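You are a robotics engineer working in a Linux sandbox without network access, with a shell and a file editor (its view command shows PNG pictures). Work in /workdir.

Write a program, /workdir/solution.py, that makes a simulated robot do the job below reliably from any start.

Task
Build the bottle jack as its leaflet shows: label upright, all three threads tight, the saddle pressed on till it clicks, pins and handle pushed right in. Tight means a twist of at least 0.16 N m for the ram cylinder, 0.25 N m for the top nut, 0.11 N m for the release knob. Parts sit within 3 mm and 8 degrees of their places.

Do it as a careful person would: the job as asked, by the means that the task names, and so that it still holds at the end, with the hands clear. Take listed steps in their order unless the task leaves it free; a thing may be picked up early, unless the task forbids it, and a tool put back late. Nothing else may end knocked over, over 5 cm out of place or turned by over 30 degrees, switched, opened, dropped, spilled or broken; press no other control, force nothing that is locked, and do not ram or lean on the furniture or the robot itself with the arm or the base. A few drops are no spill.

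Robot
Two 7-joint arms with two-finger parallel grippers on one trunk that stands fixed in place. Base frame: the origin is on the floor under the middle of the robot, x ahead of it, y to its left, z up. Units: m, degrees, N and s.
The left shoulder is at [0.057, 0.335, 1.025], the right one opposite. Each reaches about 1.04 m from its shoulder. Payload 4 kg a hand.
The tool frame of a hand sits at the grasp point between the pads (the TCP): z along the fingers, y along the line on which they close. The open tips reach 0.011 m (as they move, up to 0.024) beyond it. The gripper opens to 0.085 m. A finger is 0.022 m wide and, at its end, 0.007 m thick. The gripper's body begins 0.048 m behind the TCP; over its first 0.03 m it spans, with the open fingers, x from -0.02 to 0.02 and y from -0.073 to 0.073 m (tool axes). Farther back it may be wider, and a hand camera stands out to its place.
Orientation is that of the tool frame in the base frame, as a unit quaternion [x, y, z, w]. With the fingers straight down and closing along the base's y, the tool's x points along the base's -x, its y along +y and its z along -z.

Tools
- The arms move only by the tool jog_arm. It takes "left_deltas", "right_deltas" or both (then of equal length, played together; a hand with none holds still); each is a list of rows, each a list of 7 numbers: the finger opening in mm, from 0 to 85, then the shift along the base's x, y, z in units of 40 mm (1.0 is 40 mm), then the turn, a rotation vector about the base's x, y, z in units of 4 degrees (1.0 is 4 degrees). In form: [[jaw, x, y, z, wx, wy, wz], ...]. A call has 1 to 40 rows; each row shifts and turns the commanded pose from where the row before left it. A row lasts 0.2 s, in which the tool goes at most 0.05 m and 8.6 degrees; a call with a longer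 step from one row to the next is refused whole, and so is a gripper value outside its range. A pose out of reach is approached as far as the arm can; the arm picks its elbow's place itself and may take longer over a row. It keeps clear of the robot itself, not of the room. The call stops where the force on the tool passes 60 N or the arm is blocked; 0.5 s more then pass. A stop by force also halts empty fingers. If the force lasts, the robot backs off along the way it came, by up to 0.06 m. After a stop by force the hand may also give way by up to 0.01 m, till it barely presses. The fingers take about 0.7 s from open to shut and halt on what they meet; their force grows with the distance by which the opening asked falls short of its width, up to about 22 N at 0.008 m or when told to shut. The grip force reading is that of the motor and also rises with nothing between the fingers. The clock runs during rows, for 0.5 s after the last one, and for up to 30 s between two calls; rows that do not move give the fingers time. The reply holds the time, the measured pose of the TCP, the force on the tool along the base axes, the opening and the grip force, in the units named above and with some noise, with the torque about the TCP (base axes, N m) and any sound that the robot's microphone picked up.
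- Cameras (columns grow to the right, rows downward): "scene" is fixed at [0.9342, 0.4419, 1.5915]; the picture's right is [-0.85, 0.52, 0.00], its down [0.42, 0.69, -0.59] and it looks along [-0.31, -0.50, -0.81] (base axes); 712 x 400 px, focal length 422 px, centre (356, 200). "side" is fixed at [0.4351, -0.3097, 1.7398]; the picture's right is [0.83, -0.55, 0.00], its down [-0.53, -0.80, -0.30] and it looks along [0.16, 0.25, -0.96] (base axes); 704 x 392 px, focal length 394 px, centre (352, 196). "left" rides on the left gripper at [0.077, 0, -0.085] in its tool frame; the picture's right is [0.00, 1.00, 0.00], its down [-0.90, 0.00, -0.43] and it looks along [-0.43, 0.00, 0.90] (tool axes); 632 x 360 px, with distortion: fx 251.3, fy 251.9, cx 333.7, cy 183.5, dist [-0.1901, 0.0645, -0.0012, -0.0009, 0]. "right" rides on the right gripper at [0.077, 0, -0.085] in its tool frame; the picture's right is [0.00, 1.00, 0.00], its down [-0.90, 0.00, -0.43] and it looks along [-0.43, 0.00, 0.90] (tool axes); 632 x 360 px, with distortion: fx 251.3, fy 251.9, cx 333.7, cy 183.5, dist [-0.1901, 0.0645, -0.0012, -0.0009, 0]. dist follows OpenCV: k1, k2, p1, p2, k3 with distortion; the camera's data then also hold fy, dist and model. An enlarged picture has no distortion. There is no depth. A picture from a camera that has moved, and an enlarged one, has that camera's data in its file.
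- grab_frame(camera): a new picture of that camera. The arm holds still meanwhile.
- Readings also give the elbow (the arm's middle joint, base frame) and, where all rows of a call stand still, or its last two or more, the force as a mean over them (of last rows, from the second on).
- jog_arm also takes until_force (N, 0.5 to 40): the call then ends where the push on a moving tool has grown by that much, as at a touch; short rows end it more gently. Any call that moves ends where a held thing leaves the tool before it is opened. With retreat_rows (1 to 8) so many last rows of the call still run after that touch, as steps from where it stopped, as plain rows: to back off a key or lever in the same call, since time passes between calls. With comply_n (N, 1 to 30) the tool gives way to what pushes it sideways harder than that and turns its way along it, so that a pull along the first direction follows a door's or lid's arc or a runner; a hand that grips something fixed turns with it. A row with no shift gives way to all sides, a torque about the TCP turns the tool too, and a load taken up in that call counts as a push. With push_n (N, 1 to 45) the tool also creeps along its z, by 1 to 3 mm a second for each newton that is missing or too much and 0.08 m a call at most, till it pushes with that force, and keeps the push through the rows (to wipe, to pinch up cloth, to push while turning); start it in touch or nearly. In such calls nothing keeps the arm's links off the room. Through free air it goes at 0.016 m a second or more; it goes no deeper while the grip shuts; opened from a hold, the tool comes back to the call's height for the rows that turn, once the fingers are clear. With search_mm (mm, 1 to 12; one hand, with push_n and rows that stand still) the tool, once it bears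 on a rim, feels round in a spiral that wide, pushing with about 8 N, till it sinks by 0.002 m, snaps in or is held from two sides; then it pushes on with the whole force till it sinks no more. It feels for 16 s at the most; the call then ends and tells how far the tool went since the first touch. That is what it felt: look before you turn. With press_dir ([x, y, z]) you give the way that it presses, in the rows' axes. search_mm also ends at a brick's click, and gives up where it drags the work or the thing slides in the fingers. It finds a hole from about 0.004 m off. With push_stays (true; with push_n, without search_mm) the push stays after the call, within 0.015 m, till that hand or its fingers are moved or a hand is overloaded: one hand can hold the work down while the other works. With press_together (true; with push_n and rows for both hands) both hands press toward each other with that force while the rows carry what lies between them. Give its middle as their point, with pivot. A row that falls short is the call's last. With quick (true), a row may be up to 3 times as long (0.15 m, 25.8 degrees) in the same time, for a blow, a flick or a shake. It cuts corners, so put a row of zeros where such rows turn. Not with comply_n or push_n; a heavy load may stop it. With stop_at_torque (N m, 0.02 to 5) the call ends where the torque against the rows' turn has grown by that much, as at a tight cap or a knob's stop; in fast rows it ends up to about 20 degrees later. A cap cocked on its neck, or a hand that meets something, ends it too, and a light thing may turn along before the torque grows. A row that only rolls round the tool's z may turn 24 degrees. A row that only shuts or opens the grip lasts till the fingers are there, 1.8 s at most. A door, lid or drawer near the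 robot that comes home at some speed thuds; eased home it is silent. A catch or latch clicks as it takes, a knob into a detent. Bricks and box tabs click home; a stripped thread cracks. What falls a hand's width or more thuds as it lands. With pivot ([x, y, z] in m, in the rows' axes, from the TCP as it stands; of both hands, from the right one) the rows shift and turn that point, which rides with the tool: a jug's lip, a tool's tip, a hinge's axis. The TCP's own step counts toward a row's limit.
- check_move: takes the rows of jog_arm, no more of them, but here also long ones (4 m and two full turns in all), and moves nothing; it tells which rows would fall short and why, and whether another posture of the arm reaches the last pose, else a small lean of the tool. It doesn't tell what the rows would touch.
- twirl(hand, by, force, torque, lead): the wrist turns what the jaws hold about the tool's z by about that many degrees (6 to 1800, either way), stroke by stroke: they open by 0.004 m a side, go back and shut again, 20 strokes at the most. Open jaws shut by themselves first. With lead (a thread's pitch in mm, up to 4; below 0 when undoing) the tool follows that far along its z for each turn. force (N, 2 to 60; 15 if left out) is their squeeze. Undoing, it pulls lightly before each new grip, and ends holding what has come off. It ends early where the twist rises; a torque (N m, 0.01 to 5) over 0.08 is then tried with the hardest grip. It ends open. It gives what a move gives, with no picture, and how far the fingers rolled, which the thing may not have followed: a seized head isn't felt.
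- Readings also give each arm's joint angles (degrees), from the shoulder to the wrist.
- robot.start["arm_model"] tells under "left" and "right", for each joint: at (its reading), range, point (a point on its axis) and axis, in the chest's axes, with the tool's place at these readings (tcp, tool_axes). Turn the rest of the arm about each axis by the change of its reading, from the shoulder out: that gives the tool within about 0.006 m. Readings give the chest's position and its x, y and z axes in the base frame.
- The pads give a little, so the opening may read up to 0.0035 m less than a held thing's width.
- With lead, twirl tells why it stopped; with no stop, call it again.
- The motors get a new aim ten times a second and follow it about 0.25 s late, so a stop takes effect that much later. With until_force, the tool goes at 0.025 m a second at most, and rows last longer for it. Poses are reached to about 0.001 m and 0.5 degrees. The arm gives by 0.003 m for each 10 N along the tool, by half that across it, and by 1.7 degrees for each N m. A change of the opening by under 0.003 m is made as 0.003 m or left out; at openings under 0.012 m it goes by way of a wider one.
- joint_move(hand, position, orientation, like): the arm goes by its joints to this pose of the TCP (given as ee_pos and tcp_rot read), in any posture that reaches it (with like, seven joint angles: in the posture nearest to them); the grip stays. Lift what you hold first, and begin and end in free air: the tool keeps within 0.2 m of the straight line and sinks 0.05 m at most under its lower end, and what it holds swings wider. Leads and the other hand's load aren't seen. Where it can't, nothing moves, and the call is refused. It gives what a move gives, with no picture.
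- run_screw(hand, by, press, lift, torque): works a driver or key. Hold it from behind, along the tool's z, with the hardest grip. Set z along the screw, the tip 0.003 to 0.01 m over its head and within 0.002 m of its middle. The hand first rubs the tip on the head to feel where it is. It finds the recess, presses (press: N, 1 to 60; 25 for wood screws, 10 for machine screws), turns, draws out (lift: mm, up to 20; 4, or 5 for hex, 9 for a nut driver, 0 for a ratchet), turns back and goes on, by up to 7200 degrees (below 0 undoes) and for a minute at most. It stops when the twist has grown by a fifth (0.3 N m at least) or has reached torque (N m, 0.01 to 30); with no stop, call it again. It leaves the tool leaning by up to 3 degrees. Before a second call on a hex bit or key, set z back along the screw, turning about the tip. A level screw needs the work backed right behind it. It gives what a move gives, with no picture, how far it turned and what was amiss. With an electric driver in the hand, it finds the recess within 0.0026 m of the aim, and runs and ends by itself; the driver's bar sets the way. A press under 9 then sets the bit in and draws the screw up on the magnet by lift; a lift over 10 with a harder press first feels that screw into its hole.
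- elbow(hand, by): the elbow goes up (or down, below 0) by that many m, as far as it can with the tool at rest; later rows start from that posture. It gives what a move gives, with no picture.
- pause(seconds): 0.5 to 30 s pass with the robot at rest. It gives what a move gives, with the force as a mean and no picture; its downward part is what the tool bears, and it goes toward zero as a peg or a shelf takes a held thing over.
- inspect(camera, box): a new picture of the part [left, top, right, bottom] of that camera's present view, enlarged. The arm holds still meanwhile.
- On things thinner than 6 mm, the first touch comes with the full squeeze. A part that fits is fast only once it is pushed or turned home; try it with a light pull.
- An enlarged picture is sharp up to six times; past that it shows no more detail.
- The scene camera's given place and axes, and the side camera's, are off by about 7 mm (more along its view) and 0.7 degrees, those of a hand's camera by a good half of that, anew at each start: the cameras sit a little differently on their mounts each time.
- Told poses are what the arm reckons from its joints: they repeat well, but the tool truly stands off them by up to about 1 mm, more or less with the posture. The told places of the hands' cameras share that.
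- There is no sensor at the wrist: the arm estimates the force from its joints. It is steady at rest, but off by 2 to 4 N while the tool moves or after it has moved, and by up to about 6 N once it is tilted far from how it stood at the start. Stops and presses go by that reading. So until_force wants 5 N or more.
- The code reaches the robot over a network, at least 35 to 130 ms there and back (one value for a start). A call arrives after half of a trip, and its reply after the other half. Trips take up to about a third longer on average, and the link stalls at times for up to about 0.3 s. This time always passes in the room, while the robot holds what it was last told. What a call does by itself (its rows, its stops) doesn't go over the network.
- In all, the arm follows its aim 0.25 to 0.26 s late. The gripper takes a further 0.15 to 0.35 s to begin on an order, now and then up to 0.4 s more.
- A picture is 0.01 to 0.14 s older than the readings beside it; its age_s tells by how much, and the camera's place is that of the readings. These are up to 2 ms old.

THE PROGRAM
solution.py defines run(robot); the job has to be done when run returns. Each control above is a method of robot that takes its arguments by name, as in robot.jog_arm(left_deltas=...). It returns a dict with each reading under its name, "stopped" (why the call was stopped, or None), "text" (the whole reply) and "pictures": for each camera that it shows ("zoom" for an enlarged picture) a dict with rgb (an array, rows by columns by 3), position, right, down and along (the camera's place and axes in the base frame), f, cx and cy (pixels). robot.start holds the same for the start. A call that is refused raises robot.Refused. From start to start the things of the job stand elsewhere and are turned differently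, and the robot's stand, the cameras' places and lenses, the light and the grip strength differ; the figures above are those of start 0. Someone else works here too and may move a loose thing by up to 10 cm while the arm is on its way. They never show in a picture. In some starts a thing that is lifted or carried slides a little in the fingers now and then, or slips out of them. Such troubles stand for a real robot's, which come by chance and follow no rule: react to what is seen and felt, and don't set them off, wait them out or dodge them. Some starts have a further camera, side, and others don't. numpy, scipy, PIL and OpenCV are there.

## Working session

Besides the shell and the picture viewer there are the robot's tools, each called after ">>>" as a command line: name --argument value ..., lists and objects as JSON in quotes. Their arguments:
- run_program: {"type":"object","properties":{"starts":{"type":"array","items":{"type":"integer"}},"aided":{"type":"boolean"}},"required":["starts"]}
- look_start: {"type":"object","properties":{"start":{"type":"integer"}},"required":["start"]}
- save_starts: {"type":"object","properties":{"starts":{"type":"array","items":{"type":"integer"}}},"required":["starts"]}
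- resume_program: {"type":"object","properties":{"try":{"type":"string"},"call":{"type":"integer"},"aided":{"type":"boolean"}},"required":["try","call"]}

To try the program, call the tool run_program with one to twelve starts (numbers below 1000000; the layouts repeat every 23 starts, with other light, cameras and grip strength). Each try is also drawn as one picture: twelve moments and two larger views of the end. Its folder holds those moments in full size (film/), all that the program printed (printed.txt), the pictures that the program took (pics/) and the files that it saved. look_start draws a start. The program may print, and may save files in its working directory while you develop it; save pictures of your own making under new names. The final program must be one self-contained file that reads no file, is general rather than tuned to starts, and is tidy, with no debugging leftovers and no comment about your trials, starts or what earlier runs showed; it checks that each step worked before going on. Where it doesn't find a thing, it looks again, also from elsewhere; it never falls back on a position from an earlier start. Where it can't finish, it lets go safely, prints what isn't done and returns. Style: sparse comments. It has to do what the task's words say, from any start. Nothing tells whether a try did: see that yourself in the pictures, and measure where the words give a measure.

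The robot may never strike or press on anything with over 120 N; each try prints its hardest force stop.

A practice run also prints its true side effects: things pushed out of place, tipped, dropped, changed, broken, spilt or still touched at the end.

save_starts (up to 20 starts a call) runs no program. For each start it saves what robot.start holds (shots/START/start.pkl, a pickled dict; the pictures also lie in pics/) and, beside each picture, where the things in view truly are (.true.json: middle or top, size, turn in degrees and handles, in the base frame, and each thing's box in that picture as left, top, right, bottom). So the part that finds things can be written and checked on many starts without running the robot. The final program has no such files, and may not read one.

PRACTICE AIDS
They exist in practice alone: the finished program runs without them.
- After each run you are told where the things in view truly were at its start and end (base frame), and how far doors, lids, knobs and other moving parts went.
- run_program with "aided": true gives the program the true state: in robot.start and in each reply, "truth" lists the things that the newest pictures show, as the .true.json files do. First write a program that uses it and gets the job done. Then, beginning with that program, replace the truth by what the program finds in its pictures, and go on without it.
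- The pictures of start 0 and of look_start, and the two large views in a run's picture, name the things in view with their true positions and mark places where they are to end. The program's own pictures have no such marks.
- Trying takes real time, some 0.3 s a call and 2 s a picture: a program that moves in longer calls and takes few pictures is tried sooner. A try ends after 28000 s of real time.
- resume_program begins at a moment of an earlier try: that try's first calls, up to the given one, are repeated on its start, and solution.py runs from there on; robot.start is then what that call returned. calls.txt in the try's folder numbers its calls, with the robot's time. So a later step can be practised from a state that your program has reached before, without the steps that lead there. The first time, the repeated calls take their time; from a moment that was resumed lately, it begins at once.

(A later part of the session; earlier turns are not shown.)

```bash
cd /workdir && cat src/40_parts.py src/50_plan.py
```

```text
# ---------------------------------------------------------------- the parts, their places and the ways to hold them

TABLE = 0.74
ROUND = range(0, 360, 15)
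TILTS = range(-165, 181, 15)
STEEL = (GREY, BLACK)
Hold = namedtuple("Hold", "T width gap spot cost dip", defaults=(EYE,))


def pinches(width, length, F, spins=(0,), offsets=(0,), bites=(3, 6, 10), sides=(-5, 0, 5), tilts=TILTS, gap=12, toll=0):
    """Ways to pinch a strip along F's z axis; the fingertips go past the aim by bite, tilted about the closing axis."""
    tip, found = tip_reach(width), []
    strip = np.outer(np.linspace(-0.5, 0.5, 61) * length * MM, Z)
    for spin, offset, bite, side, tilt in product(spins, offsets, bites, sides, tilts):
        T = mm(z=offset) @ turn(Z, spin) @ turn(Y, 180 - tilt) @ mm(side, 0, bite - tip)
        x, _, z = apply(inv(T), strip).T / MM
        on = (abs(x) < 9) & (z < tip - 1) & (z > tip - 36)
        if on.mean() * length > 3.5:
            found.append(Hold(F @ T, width, gap, apply(F, strip[on].mean(0)), toll + 5 / (on.mean() * length) + abs(side) / 20))
    return found


def wall_pinches(radius):
    """Ways to take a ring's wall between the corners of the pads, which dip on to what it lies on.
    On a pedestal they close at a slant, so that one corner gets in between the ring and the spigot."""
    holds = []
    for slant, tilt, side in product((0, 30, 35), (25, 35, 45), (1, -1)):
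        wall = mm(0, side * radius, 2) @ turn(X, -side * slant) @ mm(z=1)
        tool = turn(Y, 180 + tilt) @ mm(11, 0, -tip_reach(4))
        dip = inv(tool) @ mm(0, side * slant / 30, -4.5) @ tool
        holds.append(Hold(wall @ tool, 4, 9, pos(wall), 0.5 * (slant == 30), dip))
    return holds


def pokes(top, tilts, opening=0, F=EYE):
    """Ways to set the fingertips, or their front edge, on the trailing end of a part."""
    end = F @ mm(z=top)
    return [Hold(end @ turn(Y, 180 - tilt) @ mm(-11 * np.sign(tilt), 0, -tip_reach(opening)), opening, 0, pos(end), 0) for tilt in tilts]


def twists(width, tips, gap=10):
    return [Hold(mm(z=tips + tip_reach(width)) @ turn(Y, 180), width, gap, Z * tips * MM, 0)]


def suits(shape, hold):
    """Whether the part keeps out of the fingers' way and off the rest of the hand."""
    points = apply(inv(hold.T), shape.hull)
    x, y, z = points.T / MM
    beside = abs(y) - hold.width / 2
    in_way = (abs(x) < 12) & (beside > 0.9) & (beside < hold.gap / 2 + 7.5) & (z < tip_reach(hold.width))
    at_palm = (abs(x) < 32) & (z < -46)
    return not (in_way | at_palm).any() and clearance(points, gripper(round(hold.width))[1], 2 * MM).min() > 0.6 * MM


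class Grips:
    """A set of holds, each of which may be taken at any of these spins about the part's z axis."""

    def __init__(self, holds, spins=ROUND):
        self.holds = holds
        self.tools = np.array([turn(Z, a) for a in spins])[:, None] @ np.array([hold.T for hold in holds])
        self.spots = np.array([apply(turn(Z, a), [hold.spot for hold in holds]) for a in spins])
        self.costs = np.array([hold.cost for hold in holds])
        self.corners = np.array([hand_corners(round(hold.width)) for hold in holds])

    def shun(self, failed):
        """Makes a hold that failed, and those like it, dearer."""
        gaps = np.array([apart(hold.T, failed.T) for hold in self.holds])
        self.costs = self.costs + np.exp(-((gaps / (6 * MM, 20)) ** 2).sum(1))


class Thing:
    """Something on the bench. Its rests are the ways that it can lie, each with the span of yaws that look different.
    A fit has to score more than bar to tell it from its empty seat."""
    soft = False

    def __init__(self, name, shape, rests, tints=STEEL, seat=None, bar=0.36):
        self.name, self.shape, self.tints, self.seat, self.bar = name, shape, tints, seat, bar
        self.rests = [(self.grounded(R), span) for R, span in rests]
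        self.skin, self.T, self.fitted, self.misses = shape.hull, None, False, []

    def grounded(self, R):
        x, y, _ = apply(R, self.shape.centre)
        return shift(-x, -y, -apply(R, self.shape.hull)[:, 2].min()) @ R

    @property
    def centre(self):
        return apply(self.T, self.shape.centre)

    @property
    def solids(self):
        return [] if self.T is None else self.shape.placed(self.T)


class Part(Thing):
    """A part of the jack. It goes down its z axis to goal, a pose on the base, and meets the part named into
    entry mm before that. It is let go at one of shorts mm before it and comes to rest drop mm before it."""

    def __init__(self, name, shape, rests, holds, goal, entry, shorts=(0,), into="base", spins=ROUND, clear=0,
                 drop=0, play=1.2, middle=None, overhang=25, soft=False, **known):
        super().__init__(name, shape, rests, **known)
        self.holds, self.spins, self.goal, self.into, self.soft = holds, spins, goal, into, soft
        self.entry, self.clear, self.shorts, self.overhang = entry, max(entry, clear), shorts, overhang
        self.drop, self.play = drop, play
        self.middle = shape.centre if middle is None else np.array(middle) * MM
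        self.either_end = shape is CYLINDER
        if soft:
            self.skin = circle(shape.solids[0].size[:2].mean(), 3.5 * MM, 60)

    @cached_property
    def grips(self):
        return Grips([hold for hold in self.holds() if self.soft or suits(self.shape, hold)], self.spins)

    def reversed(self):
        return self.T @ turn(Y, 180, self.shape.centre)


def tipped(*degrees):
    return [(turn(Y, d), 360 if d % 180 else 0) for d in degrees]


def pin(name, seat, y):
    return Part(name, PIN, tipped(84.5, 180), lambda: pinches(16, 9, mm(z=35), offsets=(0, 3, 6), bites=(4, 6, 9), gap=9),
                mm(20.5, y, 85) @ turn(Y, -90), 30, (7, 12), drop=12, middle=(0, 0, 24), tints=(YELLOW, *STEEL), bar=0.48,
                seat=("pump board", mm(-63, seat, 34.6) @ turn(Y, -90)))


def catalogue():
    """The boards, the base and the parts in the order of the leaflet."""
    flat, wood = [(EYE, 360)], (YELLOW, RED)
    lever_rests = flat + [(R, 360) for R in (turn(Y, 90), turn(Y, -90), turn(Y, 180), turn(X, 90), turn(X, -90))]
    return [
        Thing("seal board", SEAL_BOARD, flat, wood),
        Thing("pump board", PUMP_BOARD, flat, wood),
        Thing("base", BASE, flat, (RED,)),
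        Part("release knob", KNOB, tipped(0, 62, 90, 180), lambda: pinches(25, 10, mm(z=21.5)),
             mm(-43, -44, 17.5), 8, (3,), clear=10.5, drop=3, middle=(0, 0, 20), seat=("pump board", mm(98, 4, 6.5))),
        Part("O-ring", O_RING, tipped(0), lambda: wall_pinches(26),
             mm(z=19.8), 20, (16,), soft=True, tints=(BLACK,), bar=0.42, seat=("seal board", mm(-91, -45, 27))),
        Part("ram cylinder", CYLINDER, tipped(90, 0),
             lambda: pinches(31.8, 112, mm(z=59), offsets=(0, 12, 24, 48), bites=(6, 10, 18), sides=(0,)),
             mm(z=16), 14, (4.5,), drop=4.5, overhang=18, seat=("seal board", mm(91, -46, 6))),
        Part("oil tank", TANK, tipped(0, 90, 180),
             lambda: pinches(55.6, 98, mm(z=50), ROUND, (0, 25, 42), (10,), (0,), range(-135, 136, 15), gap=16),
             mm(z=23), 8, spins=(0,), clear=111, tints=(RED, YELLOW), seat=("seal board", mm(88, 42, 18))),
        Part("ram", RAM, tipped(0, 90, 180),
             lambda: pinches(24, 146, mm(z=74.5), offsets=(0, 15, 52, 62), bites=(5, 10), sides=(0,)),
             mm(z=16), 118, (0, 45), "ram cylinder", overhang=15, tints=(YELLOW, *STEEL), seat=("seal board", mm(8, 52, 6))),
        Part("top nut", NUT, [(EYE, 60), (turn(Y, 180), 0), *tipped(90)],
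             lambda: pinches(44, 13, mm(z=19.5)) + pinches(56.4, 10, mm(z=6), (0, 15, 30, 45), toll=0.4),
             mm(z=123), 42, (4,), "ram", range(0, 360, 60), drop=4, seat=("seal board", mm(2, -40, 18))),
        Part("wiper ring", WIPER, tipped(0), lambda: wall_pinches(14.6),
             mm(z=144.9), 20, (19,), "ram", soft=True, tints=(BLUE,), bar=0.42, seat=("seal board", mm(-79, 52, 27))),
        Part("saddle", SADDLE, tipped(0, 40, 90, 180), lambda: pinches(36, 9, mm(z=15), bites=(1.5, 3, 6)),
             mm(z=155), 10, (1,), "ram", drop=1, middle=(0, 0, 14), seat=("pump board", mm(99, 66, 8))),
        Part("plunger", PLUNGER, [(EYE, 180), (turn(Y, 180), 180), (turn(Y, 90), 360), (turn(X, 87), 360)],
             lambda: pinches(12, 22, mm(z=68), (90,), (0, 4)) + pinches(20, 20, mm(z=67.5), (0,), (0, 4), toll=0.5),
             mm(0, -84, 16), 40, (0, 22), spins=(0, 180), middle=(0, 0, 46), tints=(YELLOW, *STEEL),
             seat=("pump board", mm(38, 65, 6))),
        Part("lever", LEVER, lever_rests,
             lambda: pinches(19, 56, mm(0, -15, 14) @ ALONG_Y, (90, 270), (-19, -9, 4, 18), (4, 8), (0,))
             + pinches(25, 56, mm(0, -15, 12.5) @ ALONG_Y, (0, 180), (-19, -9, 4, 18), (4,), (0,), toll=0.5),
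             mm(0, -54, 74), 22, (0,), "plunger", (0,), play=0.7, middle=(0, -27, 14), seat=("pump board", mm(-24.5, 65, 18))),
        pin("post pin", 62, -54),
        pin("plunger pin", 4, -84),
        Part("handle", HANDLE, tipped(88.7),
             lambda: pinches(15, 118, mm(z=60), offsets=(5, 20, 35, 45), bites=(5, 8), sides=(0,), tilts=range(-135, 136, 15)),
             mm(0, -97.3, 88) @ turn(X, 90), 38.2, into="lever", overhang=35, tints=(RED, *STEEL),
             seat=("pump board", mm(-95, -64.5, 37.5) @ ALONG_X))]


def room(base):
    """What stands round the work: the leaflet on its easel, the walls and the things at the far end of the bench."""
    return [block(0, 150, -310, 115, -20, 300, base @ mm(205) @ turn(Y, 22)), block(-260, 430, 380, 480, -10, 28, base),
            block(-260, 430, 480, 700, -10, 300, base), block(430, 600, -700, 700, -700, 1500, base),
            block(-700, 600, -700, -544, -700, 1500, base)]


# ---------------------------------------------------------------- planning

BACK = 40
HOVER = 12
Stance = namedtuple("Stance", "cost arm hold tool look postures")


def gaps(points, poses, solids, reach):
    """For each pose of the tool, how much room these points have to spare."""
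    world = points[:, :3] @ poses[:, :3, :3].transpose(0, 2, 1) + poses[:, None, :3, 3]
    return (clearance(world, solids, reach + points[:, 3].max()) - points[:, 3]).min(1)


class Site:
    """A pose T at which to take hold of a part or let go of it, over a top at level, with the way out for the part.
    The target of a site on the jack is the point that the hand's camera has to see past the part."""

    def __init__(self, part, T, out, level, solids, toll=0.0, target=None, grips=None, sweep=0, lean=EYE):
        self.part, self.T, self.out, self.level, self.solids, self.toll = part, T @ lean, out, level, solids, toll
        self.target, self.grips, self.sweep, self.lean = target, grips or part.grips, sweep, lean
        self.estimates, self.stances = {}, {}

    def estimate(self, arm):
        """The cost of each hold at each spin, going by tilt, reach, balance and the top alone."""
        if arm not in self.estimates:
            grips, linkage = self.grips, arm.linkage
            tools = self.T @ grips.tools
            tilt = np.degrees(np.arccos(np.clip(-tools[..., 2, 2], -1, 1)))
            wrist = linkage.wrist(tools)
            reach = np.max([np.linalg.norm(wrist + way, axis=-1) for way in (0, self.out, -BACK * MM * tools[..., :3, 2])], 0)
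            lever = ((grips.spots - self.part.middle) @ self.T[:3, :3].T * np.cross(tools[..., :3, 1], Z)).sum(-1)
            lever = np.abs(lever) / (self.part.overhang * MM) * self.out.any()
            cost = grips.costs + (tilt / 55) ** 2 + (np.maximum(reach - 0.68, 0) / 0.035) ** 3 + lever ** 2
            cost += (np.maximum(-arm.side * wrist[..., 1] - 0.35, 0) / 0.15) ** 2
            ok = (tilt < 76) & (lever < 1.5)
            if self.target is not None:
                cost += 2 * np.maximum(tools[..., :3, 0] @ self.T[:3, 2], 0)
            elif self.out.any() and not self.part.soft:
                ok &= np.abs(tools[..., 2, 1]) < 0.27
                cost += 4 * np.abs(tools[..., 2, 1])
            ok &= (reach < linkage.FARTHEST) & (np.linalg.norm(wrist, axis=-1) > linkage.NEAREST)
            corners, up = grips.corners[np.nonzero(ok)[1]], tools[ok][:, None, 2]
            ok[ok] = ((corners[..., :3] * up[..., :3]).sum(-1) + up[..., 3] - corners[..., 3]).min(1, initial=9) > self.level
            self.estimates[arm] = np.where(ok, cost, np.inf).astype(np.float32)
        return self.estimates[arm]

    def stance(self, arm, index):
        """The best way for that arm to take that hold here, with all obstacles and its joints' limits weighed."""
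        if (arm, index) not in self.stances:
            costs, best = self.estimate(arm)[:, index], Stance(np.inf, *[None] * 5)
            for spin in np.argsort(costs):
                if costs[spin] + 0.3 >= best.cost:
                    break
                found = self.weigh(arm, self.grips.holds[index], self.T @ self.grips.tools[spin, index], costs[spin])
                best = found if found and found.cost < best.cost else best
            self.stances[arm, index] = best
        return self.stances[arm, index]

    def weigh(self, arm, hold, tool, cost):
        near = [tool @ turn(Z, a) for a in np.linspace(0, self.sweep, 1 + abs(self.sweep) // 15)]
        near += [tool @ mm(z=-d) for d in (BACK / 2, BACK)]
        points = hand_points(round(hold.width + hold.gap), False)
        spare = gaps(points, np.array(near), self.solids, 6 * MM).min()
        shut = gaps(hand_points(round(hold.width), False), tool[None], self.solids, 6 * MM)[0]
        if spare < 0 or self.out.any() and shut < (-0.9 if self.part.soft else 0.5) * MM:
            return None
        look = self.lookout(hold, tool)
        away = [shift(self.out / 2) @ tool, shift(self.out) @ tool, look] if self.out.any() else []
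        if away and gaps(hand_points(round(hold.width), True), np.array(away), self.solids, MM).min() < 0:
            return None
        postures, strain = arm.linkage.postures(np.array([near[-1], *near[:-2], *away]))
        if len(postures):
            bones = arm.linkage.bones(arm.linkage.forward(postures.reshape(-1, 7))[1]).reshape(len(postures), -1, 3)
            apart_from = clearance(bones, arm.partner.bulk(arm.partner.home), 0.12) - 0.025
            free = np.min([clearance(bones, self.solids, 0.1), bones[..., 2] - TABLE, apart_from], (0, 2)) > 0.075
            postures, strain = postures[free], strain[free]
        if not len(postures) or arm.linkage.reach(look) > arm.linkage.FARTHEST:
            return None
        high = points[apply(tool, points[:, :3])[:, 2] > self.level + 9 * MM]
        crowding = max(1 - gaps(high, tool[None], self.solids, 6 * MM)[0] / (6 * MM), 0)
        return Stance(cost + crowding + strain.min() / 2, arm, hold, tool, look, postures[strain < strain.min() + 0.7])

    def lookout(self, hold, tool):
        """Where the hand waits with the part: at the end of the way out, or beside it so that the target shows."""
        hover = shift(self.out) @ tool
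        if self.target is None:
            return hover
        axis = self.T[:3, 2]
        aside = unit(np.cross(axis, np.cross(axis, tool[:3, 0])))
        screens = [s.moved(hover) for s in gripper(round(hold.width))[0]] + self.part.shape.placed(shift(self.out) @ self.T)
        offsets = np.r_[np.outer((0, 12, 24, 36), aside), np.outer((26, -26), np.cross(axis, aside))] * MM
        seen = ~hidden(self.target - offsets - aside * 3 * MM, pos(hover @ MOUNT), screens)
        return shift(offsets[seen.argmax()]) @ hover

    def best(self, arms):
        """The best stance here over all holds."""
        choices = sorted((cost, k, index) for k, arm in enumerate(arms) for index, cost in enumerate(self.estimate(arm).min(0)))
        best = Stance(np.inf, *[None] * 5)
        for cost, k, index in choices:
            if cost + 0.3 >= best.cost:
                break
            best = min(best, self.stance(arms[k], index), key=lambda stance: stance.cost)
        return best


Move = namedtuple("Move", "total start end pick place")


def first_move(starts, stops, goals, arms):
    """The first move of the cheapest chain of up to three that takes a part from a start over stops to a goal."""
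    sites = starts + stops + goals
    costs = np.array([[site.estimate(arm).min(0) + 0.5 for arm in arms] for site in sites])
    shape, costs = costs.shape[1:], costs.reshape(len(sites), -1)
    tolls, known = np.array([site.toll for site in sites]), set()
    for _ in range(2500):
        at, legs, ends = np.where(np.arange(len(sites)) < len(starts), tolls, np.inf), [], []
        for _ in range(3 if stops else 1):
            taken = at[:, None] + costs
            given = taken.min(0) + costs
            at = given.min(1) + tolls
            legs.append((taken.argmin(0), given.argmin(1)))
            ends.append(at[-len(goals):].copy())
            at[:len(starts)] = at[-len(goals):] = np.inf
        last, goal = np.unravel_index(np.argmin(ends), np.shape(ends))
        if ends[last][goal] == np.inf:
            return None
        site, chain = len(sites) - len(goals) + goal, []
        for came, holds in legs[last::-1]:
            chain += [(site, holds[site]), (came[holds[site]], holds[site])]
            site = chain[-1][0]

        def stance(site, hold):
            k, index = np.unravel_index(hold, shape)
            return sites[site].stance(arms[k], index)
        fresh = [link for link in [chain[0], *chain[:0:-1]] if link not in known]
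        if not fresh:
            return Move(ends[last][goal], sites[chain[-1][0]], sites[chain[-2][0]], stance(*chain[-1]), stance(*chain[-2]))
        known.add(fresh[0])
        costs[fresh[0]] = stance(*fresh[0]).cost
    return None


def find_route(arm, targets, solids):
    """Postures that take the arm, and what it holds, to one of the target postures clear of everything."""
    linkage, points = arm.linkage, hand_points(round(arm.opening), True)
    if arm.load:
        points = np.r_[points, np.c_[apply(arm.held, arm.load.shape.hull[::3]), 0 * arm.load.shape.hull[::3, 0]]]
    solids = solids + [block(-700, 700, -900, 900, -100, 0, shift(0.9, 0, TABLE))]
    targets = sorted(targets, key=lambda q: np.abs(q - arm.q).max() + np.abs(q - arm.q).sum() / 3)

    def passes(a, b, ends, spare, ramp):
        tools, joints, _ = linkage.forward(np.linspace(a, b, int(np.abs(b - a).max() / 2.5) + 2))
        gone = np.abs(tools[:, None] - ends)[..., :3, :].max(2) @ (0.04, 0.04, 0.04, 1)
        need = np.minimum((spare + ramp * gone).min(1), 25 * MM)
        bones = linkage.bones(joints)
        return ((linkage.reach(tools) < 0.733).all() and (bones[:, -1, 0] > 0.12).all()
                and clearance(bones, solids, 0.1).min() > 0.06 and (gaps(points, tools, solids, 25 * MM) >= need).all())

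    def lifted(q, rise, back):
        tool = linkage.forward(q)[0][0]
        inward = -unit(linkage.wrist(tool) * (1, 1, 0)) * (linkage.reach(tool) > 0.62)
        return linkage.raised(q, rise * unit(Z + inward / 3 - back * tool[:3, 2]))

    rng = np.random.default_rng(0)
    rises = [(0, 0), (0.06, 0), (0, 0.06), (0.06, 0.06), (0.12, 0.06), (0.06, 0.12), (0.14, 0.14), (0.22, 0.22)]
    for k, (first, second) in enumerate(rises + list(rng.uniform(0.03, 0.25, (60, 2)))):
        for q, back in product(targets[:2], (0, 4)):
            ends = linkage.forward([arm.q, q])[0]
            spare = np.minimum(gaps(points, ends, solids, 25 * MM) * 0.6, 25 * MM) - MM
            vias = [lifted(end, rise, back) for end, rise in ((arm.q, first), (q, second)) if rise]
            if k >= len(rises):
                vias.insert(1, lifted(np.mean(vias, axis=0) + rng.normal(0, 12, 7), 0.1, 0))
            if all(passes(a, b, ends, spare, 3 / (15 + k)) for a, b in zip([arm.q, *vias], [*vias, q])):
                return [*vias, q]
    raise Trouble(f"there is no clear way for the {arm.name} arm")
```

```bash
cd /workdir && cat src/00_head.py src/15_shapes.py src/90_dev.py
```

```text
"""Builds the bottle jack with two arms, finding and checking every part by fitting its edges in pictures."""
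import re
from collections import namedtuple
from contextlib import suppress
from functools import cached_property, lru_cache
from itertools import product

import cv2
import numpy as np
from scipy.linalg import block_diag
from scipy.spatial.transform import Rotation

MM = 0.001
X, Y, Z = np.eye(3)


# ---------------------------------------------------------------- geometry

def unit(v):
    v = np.asarray(v, float)
    return v / np.maximum(np.linalg.norm(v, axis=-1, keepdims=True), 1e-12)


def norm(v):
    return float(np.linalg.norm(v))


def wrap(degrees, period=360):
    return (degrees + period / 2) % period - period / 2


def shift(x=0.0, y=0.0, z=0.0):
    T = np.eye(4)
    T[:3, 3] = x if np.ndim(x) else (x, y, z)
    return T


def mm(x=0.0, y=0.0, z=0.0):
    return shift(x * MM, y * MM, z * MM)


def turn(axis, degrees, about=(0, 0, 0)):
    T = np.eye(4)
    T[:3, :3] = cv2.Rodrigues(unit(axis) * np.radians(degrees))[0]
    T[:3, 3] = about - T[:3, :3] @ about
    return T


def frame(p, y, z):
    """The pose at p with that z axis and a y axis as near to y as it can be."""
    z = unit(z)
    x = unit(np.cross(y, z))
    T = shift(p)
    T[:3, :3] = np.c_[x, np.cross(z, x), z]
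    return T


def inv(T):
    out = np.eye(4)
    out[:3, :3] = T[:3, :3].T
    out[:3, 3] = -T[:3, :3].T @ T[:3, 3]
    return out


def apply(T, points):
    return np.asarray(points) @ T[:3, :3].T + T[:3, 3]


def pos(T):
    return T[:3, 3].copy()


def yaw_of(T):
    return np.degrees(np.arctan2(T[1, 0], T[0, 0]))


def angle(a, b):
    return float(np.degrees(np.arccos(np.clip(unit(a) @ unit(b), -1, 1))))


def rotvec(R):
    return Rotation.from_matrix(R[:3, :3]).as_rotvec()


def twist_of(T):
    return np.r_[T[:3, 3], rotvec(T)]


def from_twist(v):
    T = shift(v[:3])
    T[:3, :3] = cv2.Rodrigues(np.array(v[3:], float))[0]
    return T


def blend(A, B, t):
    T = from_twist(np.r_[0, 0, 0, rotvec(B[:3, :3] @ A[:3, :3].T) * t]) @ A
    T[:3, 3] = pos(A) + (pos(B) - pos(A)) * t
    return T


def apart(A, B):
    """Distance and angle in degrees between two poses."""
    return norm(pos(A) - pos(B)), np.degrees(norm(rotvec(inv(A) @ B)))


def adjoint(T):
    R = T[:3, :3]
    return np.block([[R, np.cross(pos(T), R.T).T], [0 * R, R]])


def slack(F, along, about):
    """Weighs a small motion by how far, in mm and degrees, it may go along and about the axes of F."""
    return adjoint(inv(F)) / np.r_[np.ones(3) * along * MM, np.ones(3) * np.radians(about)][:, None]


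EYE = np.eye(4)
ALONG_X = turn(Y, 90)
ALONG_Y = turn(X, -90)


class Solid:
    """A box (three half sizes) or a tube (inner radius, outer radius, half length) about the origin of T."""

    def __init__(self, T, size, tube=False):
        self.T, self.size, self.tube = T, np.asarray(size, float), tube
        self.radius = norm(self.size[1:] if tube else self.size)
        half = np.abs(T[:3, :3]) @ (self.size[[1, 1, 2]] if tube else self.size)
        self.low, self.high = T[:3, 3] - half, T[:3, 3] + half

    def moved(self, T):
        return Solid(T @ self.T, self.size, self.tube)

    def local(self, points):
        return (points - self.T[:3, 3]) @ self.T[:3, :3]

    def distance(self, points):
        p = self.local(points)
        if self.tube:
            inner, outer, half = self.size
            r = np.hypot(p[:, 0], p[:, 1])
            d = np.c_[np.maximum(r - outer, inner - r) if inner else r - outer, np.abs(p[:, 2]) - half]
        else:
            d = np.abs(p) - self.size
        return np.linalg.norm(np.maximum(d, 0), axis=1) + np.minimum(d.max(1), 0)

    def hides(self, points, eye, skin=0.7 * MM):
        p = self.local(points)
        d = self.local(eye) - p + 1e-12
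        axes = [2] if self.tube else [0, 1, 2]
        half = np.maximum(self.size[axes] - skin, 0.2 * MM)
        a, b = (-half - p[:, axes]) / d[:, axes], (half - p[:, axes]) / d[:, axes]
        near, far = np.maximum(np.minimum(a, b).max(1), 0), np.minimum(np.maximum(a, b).min(1), 1)
        if not self.tube:
            return near < far
        dd = (d[:, :2] ** 2).sum(1)
        mid = -(p[:, :2] * d[:, :2]).sum(1) / dd
        miss = (p[:, :2] ** 2).sum(1) - mid ** 2 * dd
        out = np.sqrt(np.maximum((self.size[1] - skin) ** 2 - miss, 0) / dd)
        near, far = np.maximum(near, mid - out), np.minimum(far, mid + out)
        if not self.size[0]:
            return near < far
        bore = np.sqrt(np.maximum((self.size[0] + skin) ** 2 - miss, 0) / dd)
        return (near < far) & ((near < mid - bore) | (far > mid + bore))

    def surface(self, spacing):
        def ticks(half):
            return np.linspace(-half, half, int(np.ceil(2 * half / spacing)) + 1)
        if not self.tube:
            grid = np.stack(np.meshgrid(*map(ticks, self.size)), -1).reshape(-1, 3)
            return apply(self.T, grid[(np.abs(grid) > self.size - 1e-9).any(1)])
        inner, outer, half = self.size
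        radii = (inner + outer) / 2 + ticks((outer - inner) / 2)
        circles = [(outer, z) for z in ticks(half)] + [(r, z) for r in radii[:-1] for z in (-half, half)]
        return apply(self.T, np.concatenate([circle(r, z, int(6.3 * r / spacing) + 1) for r, z in circles]))


def circle(r, z, count):
    a = np.arange(count) * 2 * np.pi / count
    return np.c_[r * np.cos(a), r * np.sin(a), np.full(count, z)]


def block(x0, x1, y0, y1, z0, z1, T=EYE):
    return Solid(T @ mm((x0 + x1) / 2, (y0 + y1) / 2, (z0 + z1) / 2), np.abs([x1 - x0, y1 - y0, z1 - z0]) * MM / 2)


def tube(inner, outer, z0, z1, T=EYE):
    return Solid(T @ mm(z=(z0 + z1) / 2), np.array([inner, outer, (z1 - z0) / 2]) * MM, True)


def hidden(points, eye, solids):
    out = np.zeros(len(points), bool)
    if not len(points):
        return out
    middle = points.mean(0)
    reach = np.sqrt(((points - middle) ** 2).sum(1).max())
    ray = eye - middle
    for s in solids:
        c = s.T[:3, 3] - middle
        if norm(c - ray * np.clip(c @ ray / (ray @ ray), 0, 1)) < reach + s.radius:
            out |= s.hides(points, eye)
    return out


def clearance(points, solids, reach):
    """The distance of each point from the nearest solid, up to reach."""
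    flat = points.reshape(-1, 3)
    order = np.argsort(flat[:, 2])
    flat = flat[order]
    x, y, z = np.ascontiguousarray(flat.T)
    low, high = flat.min(0) - reach, flat.max(0) + reach
    nearest = np.full(len(flat), reach)
    for s in solids:
        if (s.low < high).all() and (s.high > low).all():
            (x0, y0, z0), (x1, y1, z1) = s.low - reach, s.high + reach
            a, b = np.searchsorted(z, (z0, z1))
            i = a + np.flatnonzero((x[a:b] > x0) & (x[a:b] < x1) & (y[a:b] > y0) & (y[a:b] < y1))
            if len(i):
                nearest[i] = np.minimum(nearest[i], s.distance(flat[i]))
    out = np.empty(len(flat))
    out[order] = nearest
    return out.reshape(points.shape[:-1])


Edges = namedtuple("Edges", "at along weight")


class Shape:
    """Skins, for their creases and outlines, and plain solids, for what they hide or hit. Sizes are in mm."""

    def __init__(self, *pieces):
        pieces = [p for piece in pieces for p in (piece if isinstance(piece, list) else [piece])]
        self.solids = [p for p in pieces if isinstance(p, Solid)]
        skins = [p for p in pieces if not isinstance(p, Solid)]
        self.at, self.along, self.length, self.left, self.right = map(np.concatenate, zip(*skins))
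        self.levels = [(normals * self.at).sum(1) for normals in (self.left, self.right)]
        self.sharp = (self.left * self.right).sum(1) < 0.85
        self.hull = np.concatenate([s.surface(6 * MM) for s in self.solids])
        self.centre = (self.hull.min(0) + self.hull.max(0)) / 2
        self.radius = np.linalg.norm(self.at - self.centre, axis=1).max()

    def placed(self, T):
        return [s.moved(T) for s in self.solids]

    def seen(self, T, eye, others=(), count=None):
        """The edges that show from eye, in the shape's own frame; with count, about that many samples of them."""
        local = apply(inv(T), eye)
        a, b = (normals @ local > level for normals, level in zip((self.left, self.right), self.levels))
        i = np.flatnonzero((a != b) | (self.sharp & a))
        weight = self.length[i] * np.where(a[i] != b[i], 1.0, 0.5)
        if count and count < len(i):
            i = i[np.searchsorted(np.cumsum(weight), (np.arange(count) + 0.5) / count * weight.sum())]
            weight = np.full(count, weight.sum() / count)
        shows = ~hidden(self.at[i], local, self.solids) & ~hidden(apply(T, self.at[i]), eye, others)
        return Edges(self.at[i[shows]], self.along[i[shows]], weight[shows])


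def loft(rings, T=EYE, spacing=2.5 * MM):
    """Edge samples of the skin over closed rings, each with the normals of the faces on its two sides."""
    v = apply(T, np.array(rings) * MM)
    nxt = np.roll(v, -1, 1)
    face = unit(np.cross(nxt[1:] - v[:-1], v[1:] - nxt[:-1]))
    start = np.r_[v[1:-1].reshape(-1, 3), v[:-1].reshape(-1, 3)]
    end = np.r_[nxt[1:-1].reshape(-1, 3), v[1:].reshape(-1, 3)]
    left = np.r_[face[:-1].reshape(-1, 3), face.reshape(-1, 3)]
    right = np.r_[face[1:].reshape(-1, 3), np.roll(face, 1, 1).reshape(-1, 3)]
    length = np.linalg.norm(end - start, axis=1)
    count = np.where((left * right).sum(1) < 0.9999, np.ceil(length / spacing), 0).astype(int)
    i = np.repeat(np.arange(len(count)), count)
    t = (np.arange(len(i)) - (np.cumsum(count) - count)[i] + 0.5) / count[i]
    return start[i] + (end - start)[i] * t[:, None], unit(end - start)[i], length[i] / count[i], left[i], right[i]


def lathe(profile, T=EYE, sides=48):
    """The profile (radius, height) runs outward along the bottom, up the outside and inward along the top."""
    return loft([circle(r, z, sides) for r, z in profile], T)


def prism(outline, z0, z1, bevel=0.0, T=EYE):
    outline = np.array(outline, float)
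    middle = (outline.min(0) + outline.max(0)) / 2
    half = outline.max(0) - middle
    inset = middle + (outline - middle) * (1 - bevel / half)
    levels = [(outline * 0 + middle, z0), (inset, z0), (outline, z0 + bevel),
              (outline, z1 - bevel), (inset, z1), (outline * 0 + middle, z1)]
    if not bevel:
        levels = levels[:2] + levels[4:]
    return loft([np.c_[o, np.full(len(o), z)] for o, z in levels], T)


def rectangle(x0, x1, y0, y1, radius=0.0):
    corners = [(x1 - radius, y1 - radius), (x0 + radius, y1 - radius), (x0 + radius, y0 + radius), (x1 - radius, y0 + radius)]
    arc = np.radians(np.linspace(0, 90, 7) if radius else [0])
    return [(x + radius * np.cos(a + k * np.pi / 2), y + radius * np.sin(a + k * np.pi / 2))
            for k, (x, y) in enumerate(corners) for a in arc]


def barrel(inner, outer, z0, z1, bevel=0.0, mouth=0.0, T=EYE):
    middle = (inner + outer) / 2 if inner else 0
    profile = [(middle, z0), (outer - bevel, z0), (outer, z0 + bevel), (outer, z1 - bevel), (outer - bevel, z1)]
    if inner:
        profile += [(inner + mouth, z1), (inner, z1 - mouth), (inner, z0 + mouth), (inner + mouth, z0)]
    profile.append((middle, z0 if inner else z1))
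    profile = [p for p, before in zip(profile, [None] + profile) if p != before]
    return [lathe(profile, T), tube(inner, outer, z0, z1, T)]


def slab(x0, x1, y0, y1, z0, z1, bevel=0.0, radius=0.0):
    return [prism(rectangle(x0, x1, y0, y1, radius), z0, z1, bevel), block(x0, x1, y0, y1, z0, z1)]


def mouth(radius, bevel, T):
    """The rim of a hole that goes down T's z axis."""
    return lathe([(radius + 2, 0), (radius + bevel, 0), (radius, -bevel), (radius, -2)], T, 32)


def cross_hole(y, z, half):
    return [mouth(5.4, 1, mm(side * half, y, z) @ turn(Y, side * 90)) for side in (-1, 1)]


def clevis_head(y, z0, z1):
    outline = [(10, -z0), (-10, -z0), (-10, 2 - z1), (-8, -z1), (8, -z1), (10, 2 - z1)]
    return [prism(outline, -6, 6, 0.4, mm(0, y) @ turn(Z, 90) @ ALONG_Y), block(-6, 6, y - 10, y + 10, z0, z1),
            *cross_hole(y, z1 - 11, 6)]


def torus(middle, thick):
    a = np.radians(np.arange(-1, 17) * 22.5)
    return [lathe(np.c_[middle + thick * np.cos(a), thick + thick * np.sin(a)]),
            tube(middle - thick, middle + thick, 0, 2 * thick)]


# ---------------------------------------------------------------- the things, each with its leading end at z = 0

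BASE = Shape(slab(-60, 40, -105, 37, 0, 16, 0.6, 12), barrel(28.5, 33, 15, 31, 1.1, 1.3), barrel(16.3, 20.2, 15, 30, 0.4, 1),
             tube(20, 29, 15, 19.8), clevis_head(-54, 15, 96), barrel(7.2, 12, 15, 56, 1, 1, mm(0, -84)),
             barrel(4.1, 10, 15, 28, 0.8, 0.8, mm(-43, -44)))
KNOB = Shape(tube(0, 2, 0, 3), barrel(0, 4, 2.5, 12, 0.4), barrel(0, 6.5, 11, 17, 0.5), barrel(0, 12.6, 16, 27, 0.6))
O_RING = Shape(torus(26, 2))
WIPER = Shape(torus(14.6, 2.1))
CYLINDER = Shape(barrel(12.5, 16, 0, 118, 0.9, 0.3),
                 lathe([(15.4, 10.6), (16, 11.2), (16, 12)]), lathe([(16, 106), (16, 106.8), (15.4, 107.4)]))
TANK = Shape(barrel(25, 28, 0, 100, 0.6, 0.6))
RAM = Shape(barrel(0, 12, 0, 149, 1), mouth(6, 1, mm(z=149)))
NUT = Shape(barrel(12.3, 28.3, 0, 12, 1), prism(circle(25.3, 0, 6)[:, :2], 11, 26, 0.6), tube(17.1, 22.5, 12, 26),
            mouth(17.1, 1, mm(z=26)), mouth(12.3, 0.5, mm(z=21.3)), tube(12.3, 18, 12, 21.3),
            [block(-12.6, 12.6, 18, 21.9, 12, 26, turn(Z, a)) for a in range(0, 360, 60)])
SADDLE = Shape(barrel(0, 5.8, 0, 11, 0.8), barrel(0, 18, 10, 20, 0.8))
PLUNGER = Shape(barrel(0, 7, 0, 58, 0.8), clevis_head(0, 57, 80))
LEVER = Shape(slab(-9.5, 9.5, -43.5, 14, 0, 25, 0.4), cross_hole(0, 11, 9.5), cross_hole(-30, 11, 9.5),
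              barrel(8, 10.5, -81.5, -43, 0.8, 0.8, mm(z=14) @ ALONG_Y))
PIN = Shape(barrel(0, 5, 0, 31, 1), barrel(0, 8, 30, 40, 0.8))
HANDLE = Shape(barrel(5.5, 7.5, 0, 121, 0.8), barrel(0, 10, 120, 190, 1.5))


def pedestal(x, y, outer, spigot):
    return [*barrel(0, outer, 17, 27, 0.3, T=mm(x, y)), tube(0, spigot, 27, 30, mm(x, y))]


def cradle(x0, x1, y, half, top):
    return [p for side in (-1, 1) for p in slab(x0, x1, *sorted((y + side * half, y + side * (half - 3.5))), 17, top)]


SEAL_BOARD = Shape(slab(-130, 130, -88, 88, 0, 18, 0.6, 4), pedestal(-91, -45, 26.8, 22.5), pedestal(-79, 52, 15.5, 11),
                   mouth(16.5, 0.5, mm(91, -46, 18)), mouth(12.5, 0.5, mm(8, 52, 18)))
PUMP_BOARD = Shape(slab(-125, 125, -95, 95, 0, 18, 0.6, 4), [p for y in (62, 4) for p in cradle(-92, -68, y, 9, 35)],
                   [p for x in (-65, 0, 60) for p in cradle(x - 8, x + 8, -65, 12.5, 38)],
                   mouth(7.5, 0.5, mm(39, 65, 18)), mouth(6.5, 0.5, mm(99, 66, 18)), mouth(4.5, 0.5, mm(98, 4, 18)))


# ---------------------------------------------------------------- DEV ONLY
import pickle, time, traceback
exec_truth = None
class Dev:
    truth = {}; calls = 0; clock = 0; rec = []; t0 = time.time(); log = None; troubles = []
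def say(*a):
    Dev.log = Dev.log or open("log.txt", "w")
    print(f"{Dev.calls:4d} {Dev.clock:5.0f}", *a, file=Dev.log, flush=True)
class Spy:
    def __init__(s, r): s.r = r; s.start = r.start; s.Refused = r.Refused
    def __getattr__(s, n):
        f = getattr(s.r, n)
        def g(**k):
            out = f(**k); Dev.calls += 1; Dev.clock = out.get("clock", Dev.clock)
            tr = out.get("truth")
            if tr is not None and n == "inspect": Dev.now = tr["things"] if isinstance(tr, dict) else tr
            heard = re.findall(r"heard[^\n]*", out["text"])
            if n == "twirl": say("  twirl", re.findall(r"rolled: \S+|stopped: [^\n]{0,70}", out["text"]), np.round(out[k["hand"] + "_ee_pos"], 4), out[k["hand"] + "_ft_torque"])
            elif out["stopped"] or heard: say("  ", n, re.sub(r"the force on the tool changed by as much as was asked", "touch", out["stopped"] or "")[:90], heard, [out.get(h + "_contact_force") for h in ("left", "right") if h + "_deltas" in k])
            return out
        return g
Dev.now = []
def err(thing, T):
    c = apply(T, thing.shape.centre); ts = [t for t in Dev.now if t["name"] == NAMES.get(thing.name, thing.name)]
    if not ts: return ""
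    t = min(ts, key=lambda t: norm(c - t["centre"])); return f"e{np.round((c - t['centre']) * 1000, 1)} y{t['yaw']:.0f} t{t['tilt']}"
def v3(v): return str(np.round(np.array(v) * 1000, 1))
def wrapm(cls, name):
    def deco(g):
        f = getattr(cls, name); setattr(cls, name, lambda *a, **k: g(f, *a, **k))
    return deco
_fit = fit; Dev.fits = []
def fit(shape, T, views, give, others=(), spreads=COARSE):
    f = _fit(shape, T, views, give, others, spreads); Dev.fits.append(f); return f
def scores():
    s = [round(float(f.score), 2) for f in Dev.fits]; Dev.fits = []; return f"s{s[0]}/{max(s)}x{len(s)}" if s else ""
def keep(kind, **k): Dev.rec.append(dict(kind=kind, call=Dev.calls, truth=Dev.now, **k))
def state(b): return {n: (t.T, t.fitted) for n, t in b.things.items()}
@wrapm(Arm, "enlarge")
def _(f, arm, *a):
    v = f(arm, *a); Dev.rec.append(dict(kind="shot", call=Dev.calls, truth=Dev.now, f=v.f, centre=v.centre, T=v.T, tool=arm.T, opening=arm.opening, white=v.white, arm=arm.name)); return v
@wrapm(Arm, "overlook")
def _(f, arm, *a):
    v = f(arm, *a); keep("mosaic", png=cv2.imencode(".png", v.rgb)[1], blank=np.packbits(v.blank), f=v.f, centre=v.centre, T=v.T, tool=arm.T, white=v.white); return v
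@wrapm(Arm, "calibrate")
def _(f, arm):
    ok = f(arm); d = inv(MOUNT) @ arm.mount; say("calibrate", arm.name, ok, v3(pos(d)), np.degrees(rotvec(d)).round(2)); return ok
@wrapm(Bench, "appraise")
def _(f, b, thing, T, views, spreads, *a):
    r = f(b, thing, T, views, spreads, *a); Dev.app.append((len(spreads), float(r.score))); return r
Dev.app = []
@wrapm(Bench, "identify")
def _(f, b, thing, cands, *a):
    Dev.app = []; ok = f(b, thing, cands, *a); Dev.fits = []
    say(" identify", thing.name, ok, "rough", sorted([round(s, 2) for n, s in Dev.app if n == 3], reverse=True)[:4], "zoom", [round(s, 2) for n, s in Dev.app if n == 4], (v3(thing.centre) + f" yaw {yaw_of(thing.T):.0f} " + err(thing, thing.T)) if ok else ""); return ok
@wrapm(Bench, "survey")
def _(f, b, arms, due):
    t = time.time(); keep("survey", state=state(b), due=due.name); f(b, arms, due); say(f"survey {time.time() - t:.0f}s missing", [t.name for t in b.things.values() if t.T is None])
@wrapm(Bench, "spot")
def _(f, b, arm, thing):
    T = thing.T; Dev.fits = []; keep("spot", state=state(b), name=thing.name)
    try: f(b, arm, thing)
    finally: say(" spot", thing.name, scores(), "" if thing.T is None else "moved " + v3(thing.centre - apply(T, thing.shape.centre)) + " " + err(thing, thing.T))
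@wrapm(Bench, "spot_base")
def _(f, b, arm, *a):
    T = b.base.T; Dev.fits = []; keep("base", state=state(b))
    try: f(b, arm, *a)
    finally: say("  base", scores(), "moved", v3(pos(b.base.T) - pos(T)), f"yaw {yaw_of(b.base.T):.1f}", err(b.base, b.base.T))
@wrapm(Bench, "spot_load")
def _(f, b, arm, view):
    H = arm.held; Dev.fits = []; keep("load", state=state(b), name=arm.load.name, held=H); ok = f(b, arm, view); p = arm.load
    say("  load", p.name, ok, scores(), "slid", v3(apply(arm.held - H, p.shape.centre)), np.degrees(rotvec(arm.held @ inv(H))).round(1), err(p, arm.T @ arm.held)); return ok
@wrapm(Bench, "spot_place")
def _(f, b, arm):
    P = f(b, arm)
    if P is not None: d = inv(b.base.T @ arm.load.goal) @ P; say("  place", scores(), v3(pos(P) - pos(b.base.T @ arm.load.goal)), np.degrees(rotvec(d)).round(1))
    return P
@wrapm(Bench, "height")
def _(f, b, part, arm, around):
    Dev.fits = []; keep("height", state=state(b), name=part.name, around=around); h = f(b, part, arm, around); say(" height", part.name, h and round(h, 1), scores(), err(part, part.T)); return h
@wrapm(Job, "plan")
def _(f, job, part):
    t = time.time(); m = f(job, part); tl = lambda T: round(angle(T[:3, 2], -Z))
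    say(f"PLAN {part.name} {'to goal' if m.end.target is not None else 'to stop ' + v3(pos(m.end.T))} {m.pick.arm.name} tilt {tl(m.pick.tool)}/{tl(m.place.tool)} w{m.pick.hold.width} cost {m.total:.1f} {time.time() - t:.0f}s"); return m
@wrapm(Job, "squeeze")
def _(f, job, arm, part, hold):
    Dev.grips = []
    try: f(job, arm, part, hold)
    finally: say("  squeeze", Dev.grips, "F", arm.force, "off", v3(pos(inv(arm.T) @ arm.aim)))
Dev.grips = []
@wrapm(Arm, "grip")
def _(f, arm, o):
    f(arm, o); Dev.grips.append((round(float(o), 1), round(arm.opening, 1), arm.squeeze))
RESUME = None
ARM = ("mount", "white", "jaw", "held", "hold", "engaged")
def dump(job, part):
    b = job.bench; s = Dev.start
    d = dict(start={k: s[k] for k in ("arm_model", "chest position", "chest axes")}, lens={a.name: {**a.lens, "rgb": a.lens["rgb"].shape} for a in job.arms},
             arms=[{k: getattr(a, k) for k in ("mount", "white", "jaw", "aim")} for a in job.arms], origin=b.origin, surveys=job.surveys, part=part.name, call=Dev.calls,
             things={n: {k: v for k, v in vars(t).items() if k in ("T", "fitted", "misses", "either_end")} for n, t in b.things.items()})
    pickle.dump(d, open(f"state_{Dev.calls}.pkl", "wb"))
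@wrapm(Job, "install")
def _(f, job, part):
    if Dev.skip and Dev.skip != part.name: return
    Dev.skip = None; say("INSTALL", part.name); f(job, part); Dev.done.append(part.name)
@wrapm(Job, "plan")
def _(f, job, part):
    dump(job, part); return f(job, part)
@wrapm(Job, "finish")
def _(f, job, part):
    dump(job, part); say(" finish"); return f(job, part)
@wrapm(Job, "survey")
def _(f, job, part):
    dump(job, part); return f(job, part)
Dev.skip = None; Dev.done = []
def make(robot):
    spy = Spy(robot)
    if not RESUME: Dev.start = spy.start; return Job(spy)
    import base64; d = pickle.loads(base64.b64decode(RESUME)); Dev.skip, Dev.calls = d["part"], d["call"]
    Dev.start = spy.start = {**robot.start, **d["start"], "pictures": {n: {**l, "rgb": np.zeros(l["rgb"], np.uint8)} for n, l in d["lens"].items()}}
    job = Job(spy); job.prepare = lambda: None; job.surveys, job.bench.origin = d["surveys"], d["origin"]
    for a, v in zip(job.arms, d["arms"]): vars(a).update(v)
    for n, v in d["things"].items(): vars(job.bench.things[n]).update(v)
    return job
EXPERIMENT = None
@wrapm(Job, "let_go")
def _(f, job, arm):
    p = arm.load; L = inv(job.bench.base.T @ p.goal) @ arm.T @ arm.held; say("  let go at", v3(pos(L)), "F", arm.force); f(job, arm)
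@wrapm(Arm, "lean")
def _(f, arm, force, way):
    a = arm.T; r = f(arm, force, way); say("  lean", force, v3(pos(r) - pos(a)), v3(pos(arm.T) - pos(a)), arm.force); return r
@wrapm(Arm, "shove")
def _(f, arm, way):
    a = arm.T; f(arm, way); say("  shove", v3(pos(arm.T) - pos(a)), arm.force)
@wrapm(Job, "press")
def _(f, job, part, *a):
    r = f(job, part, *a); say(" press", part.name, a, round(r[1], 1)); return r
_label = label_pose
def label_pose(T, views, others):
    r = _label(T, views, others); say("  label", round(yaw_of(r[0])), r[0][2, 2] > 0, r[1]); return r
_print = print
def print(*a, **k):
    if "file" not in k:
        say("!!", *a); Dev.troubles.append(a); _print(Dev.calls, *a)
        if len(Dev.troubles) == 6: raise KeyboardInterrupt
        return
    _print(*a, **k)
def run(robot):
    np.set_printoptions(suppress=True, linewidth=200)
    try: (EXPERIMENT or Job.run)(make(robot))
    except KeyboardInterrupt: pass
    except Exception: _print(traceback.format_exc()[-250:]); say(traceback.format_exc())
    pickle.dump(Dev.rec, open("rec.pkl", "wb")); _print(f"done {len(Dev.done)} calls {Dev.calls} clock {Dev.clock:.0f} real {time.time() - Dev.t0:.0f}")
```

```bash
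cd /workdir && cat tools/lg.sh tools/rec.py tools/mk.sh; ls runs | tail -30; grep -n "lean\|!!" runs/062_start*/log.txt | cut -c1-170 | head -80
```

```text
awk -v a=$2 -v b=$3 '$1>=a && $1<=b' /workdir/runs/$1/log.txt | grep -v "identify\|twirl${5:+\|$5}" | sed 's/; the commanded pose[^[]*/ /; s/jog_arm stopped in//; s/  */ /g' | cut -c1-${4:-150}
import sys,os
sys.path.insert(0,'/workdir/tools')
from dev import *
class Rec:
    def __init__(s,run):
        s.dir=sorted(glob.glob('/workdir/runs/*_start*'))[-1] if run=='-' else sorted(glob.glob(f'/workdir/runs/{run}*'))[0]
        s.rec=pickle.load(open(s.dir+'/rec.pkl','rb'))
        fs=sorted(glob.glob(s.dir+'/pics/*_zoom.png'),key=lambda f:int(os.path.basename(f).split('_')[0]))
        s.shots=[r for r in s.rec if r['kind']=='shot']
        if len(fs)!=len(s.shots): print('count',len(fs),len(s.shots))
        for r,f in zip(s.shots[::-1],fs[::-1]): r['file']=f
        s.by={r['call']:r for r in s.shots}
    def view(s,call):
        r=s.by[call]; pads,body=gripper(int(round(r['opening'])))
        v=View(dict(rgb=np.array(Image.open(r['file']).convert('RGB')),f=r['f'],cx=r['centre'][0]+.5,cy=r['centre'][1]+.5),r['T'],[x.moved(r['tool']) for x in pads+body[:-3]],r['white'])
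        v.tool=r['tool']; v.truth=r['truth']; return v
    def bench(s,call):
        b=Bench()
        r=[r for r in s.rec if 'state' in r and r['call']<=call][-1]
        for n,(T,f) in r['state'].items(): b.things[n].T,b.things[n].fitted=T,f
        b.origin=b.base.T; return b
    def sheet(s,calls,nc=3):
        ims=[]
        for c in calls:
            c=min(s.by,key=lambda k:abs(k-c)); ims.append(overlay(s.view(c),[],text=str(c)))
        sheet(ims,nc)
if __name__=='__main__':
    Rec(sys.argv[1]).sheet([int(a) for a in sys.argv[2:]],min(3,len(sys.argv)-2))
def mosaics(R,call):
    out=[]; pads,body=gripper(85)
    for r in [r for r in R.rec if r['kind']=='mosaic' and r['call']<=call][-2:]:
        rgb=cv2.imdecode(r['png'],1); v=View(dict(rgb=rgb,f=r['f'],cx=r['centre'][0]+.5,cy=r['centre'][1]+.5),r['T'],[x.moved(r['tool']) for x in pads+body[:-3]],r['white'])
        v.blank=np.unpackbits(r['blank'])[:rgb.shape[0]*rgb.shape[1]].reshape(rgb.shape[:2])>0; out.append(v)
    return out
# usage: mk.sh [state.pkl|-] [experiment.py]
cd /workdir; (cat src/[0-8]*.py; head -1 tools/truthmap.py; cat src/90_dev.py
if [ -n "$1" ] && [ "$1" != "-" ]; then echo "RESUME = '$(base64 -w0 $1)'"; fi
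if [ -n "$2" ]; then cat $2; fi) > solution.py; python3 -m py_compile solution.py && wc -l solution.py
052_start8
053_start8
054_start8
055_start8
056_start0
056_start1
056_start11
056_start14
056_start8
057_start0
057_start1
057_start11
057_start14
057_start20
057_start3
057_start8
058_start8
059_start8
060_start3
061_start8
062_start10
062_start12
062_start2
062_start21
062_start22
062_start3
062_start5
062_start6
062_start7
062_start9
runs/062_start10/log.txt:87: 279   534   lean 28 [ 0.5 -1.9 -2.7] [ 1.2 -0.7 -1. ] [0.3 0.3 1.3]
runs/062_start10/log.txt:123: 392   846 !! oil tank: the oil tank is not where it was seen
runs/062_start10/log.txt:188: 587  1288   lean 12 [ 0.3  0.1 -0.1] [-0.2  0.3  1.6] [-0.1  0.   0.4]
runs/062_start10/log.txt:205: 634  1379   lean 25 [ 0.4 -0.3 -1.3] [ 0.2  0.1 -0.2] [-1.1 -0.5  1.5]
runs/062_start12/log.txt:37:  97   123 !! release knob: the release knob is not where it was seen
runs/062_start12/log.txt:126: 380   640   lean 28 [ 1.  -0.4 -0.9] [ 1.5 -0.5  0.7] [0.2 0.7 1.9]
runs/062_start12/log.txt:211: 650  1312   lean 12 [ 1.9  0.9 -2.4] [-0.7 -0.4 -0.9] [ 0.4 -0.7  0.2]
runs/062_start12/log.txt:217: 667  1347   lean 12 [ 0.3  0.8 -0.7] [-0.2  0.   2. ] [-0.1  0.8  0.5]
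runs/062_start12/log.txt:223: 678  1363   lean 12 [ 0.7  0.3 -3.8] [ 0.2  0.  -3.5] [-0.6 -1.5  1.9]
runs/062_start12/log.txt:227: 682  1366 !! wiper ring: the wiper ring is not on the jack
runs/062_start12/log.txt:252: 780  1426 !! Stopped because the wiper ring is nowhere to be seen. Not done: wiper ring, saddle, plunger, lever, post pin, plunger pin, hand
runs/062_start2/log.txt:92: 294   475 !! Stopped because the O-ring is nowhere to be seen. Not done: O-ring, ram cylinder, oil tank, ram, top nut, wiper ring, saddle, plu
runs/062_start21/log.txt:85: 265   403 !! Stopped because the O-ring is nowhere to be seen. Not done: O-ring, ram cylinder, oil tank, ram, top nut, wiper ring, saddle, pl
runs/062_start22/log.txt:95: 282   430 !! Stopped because the O-ring is nowhere to be seen. Not done: O-ring, ram cylinder, oil tank, ram, top nut, wiper ring, saddle, pl
runs/062_start3/log.txt:87: 294   469 !! O-ring: there is no way to take the O-ring to its place
runs/062_start3/log.txt:112: 410   521 !! Stopped because the O-ring is nowhere to be seen. Not done: O-ring, ram cylinder, oil tank, ram, top nut, wiper ring, saddle, pl
runs/062_start5/log.txt:75: 247   452   lean 28 [ 2.1 -1.2 -2.2] [ 1.7 -1.9 -0.1] [-1.7 -0.3  2.9]
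runs/062_start5/log.txt:79: 251   456 !! O-ring: the O-ring is not on the jack
runs/062_start5/log.txt:104: 381   544 !! Stopped because the O-ring is nowhere to be seen. Not done: O-ring, ram cylinder, oil tank, ram, top nut, wiper ring, saddle, pl
runs/062_start6/log.txt:93: 304   490 !! Stopped because the O-ring is nowhere to be seen. Not done: O-ring, ram cylinder, oil tank, ram, top nut, wiper ring, saddle, plu
runs/062_start7/log.txt:29:  85   102 !! release knob: the base is not where it was seen
runs/062_start7/log.txt:42: 144   191 !! release knob: the base is not where it was seen
runs/062_start7/log.txt:54: 215   304 !! release knob: the base is not where it was seen
runs/062_start7/log.txt:69: 279   384 !! release knob: the base is not where it was seen
runs/062_start7/log.txt:88: 366   521 !! release knob: the base is not where it was seen
runs/062_start7/log.txt:103: 439   637 !! release knob: the base is not where it was seen
runs/062_start9/log.txt:85: 273   514   lean 28 [ 7.4  0.  -2.4] [11.9  1.6 -1.6] [-2.7  2.   2.2]
runs/062_start9/log.txt:90: 277   517 !! O-ring: the O-ring is not on the jack
runs/062_start9/log.txt:119: 391   628 !! Stopped because the O-ring is nowhere to be seen. Not done: O-ring, ram cylinder, oil tank, ram, top nut, wiper ring, saddle, pl
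```

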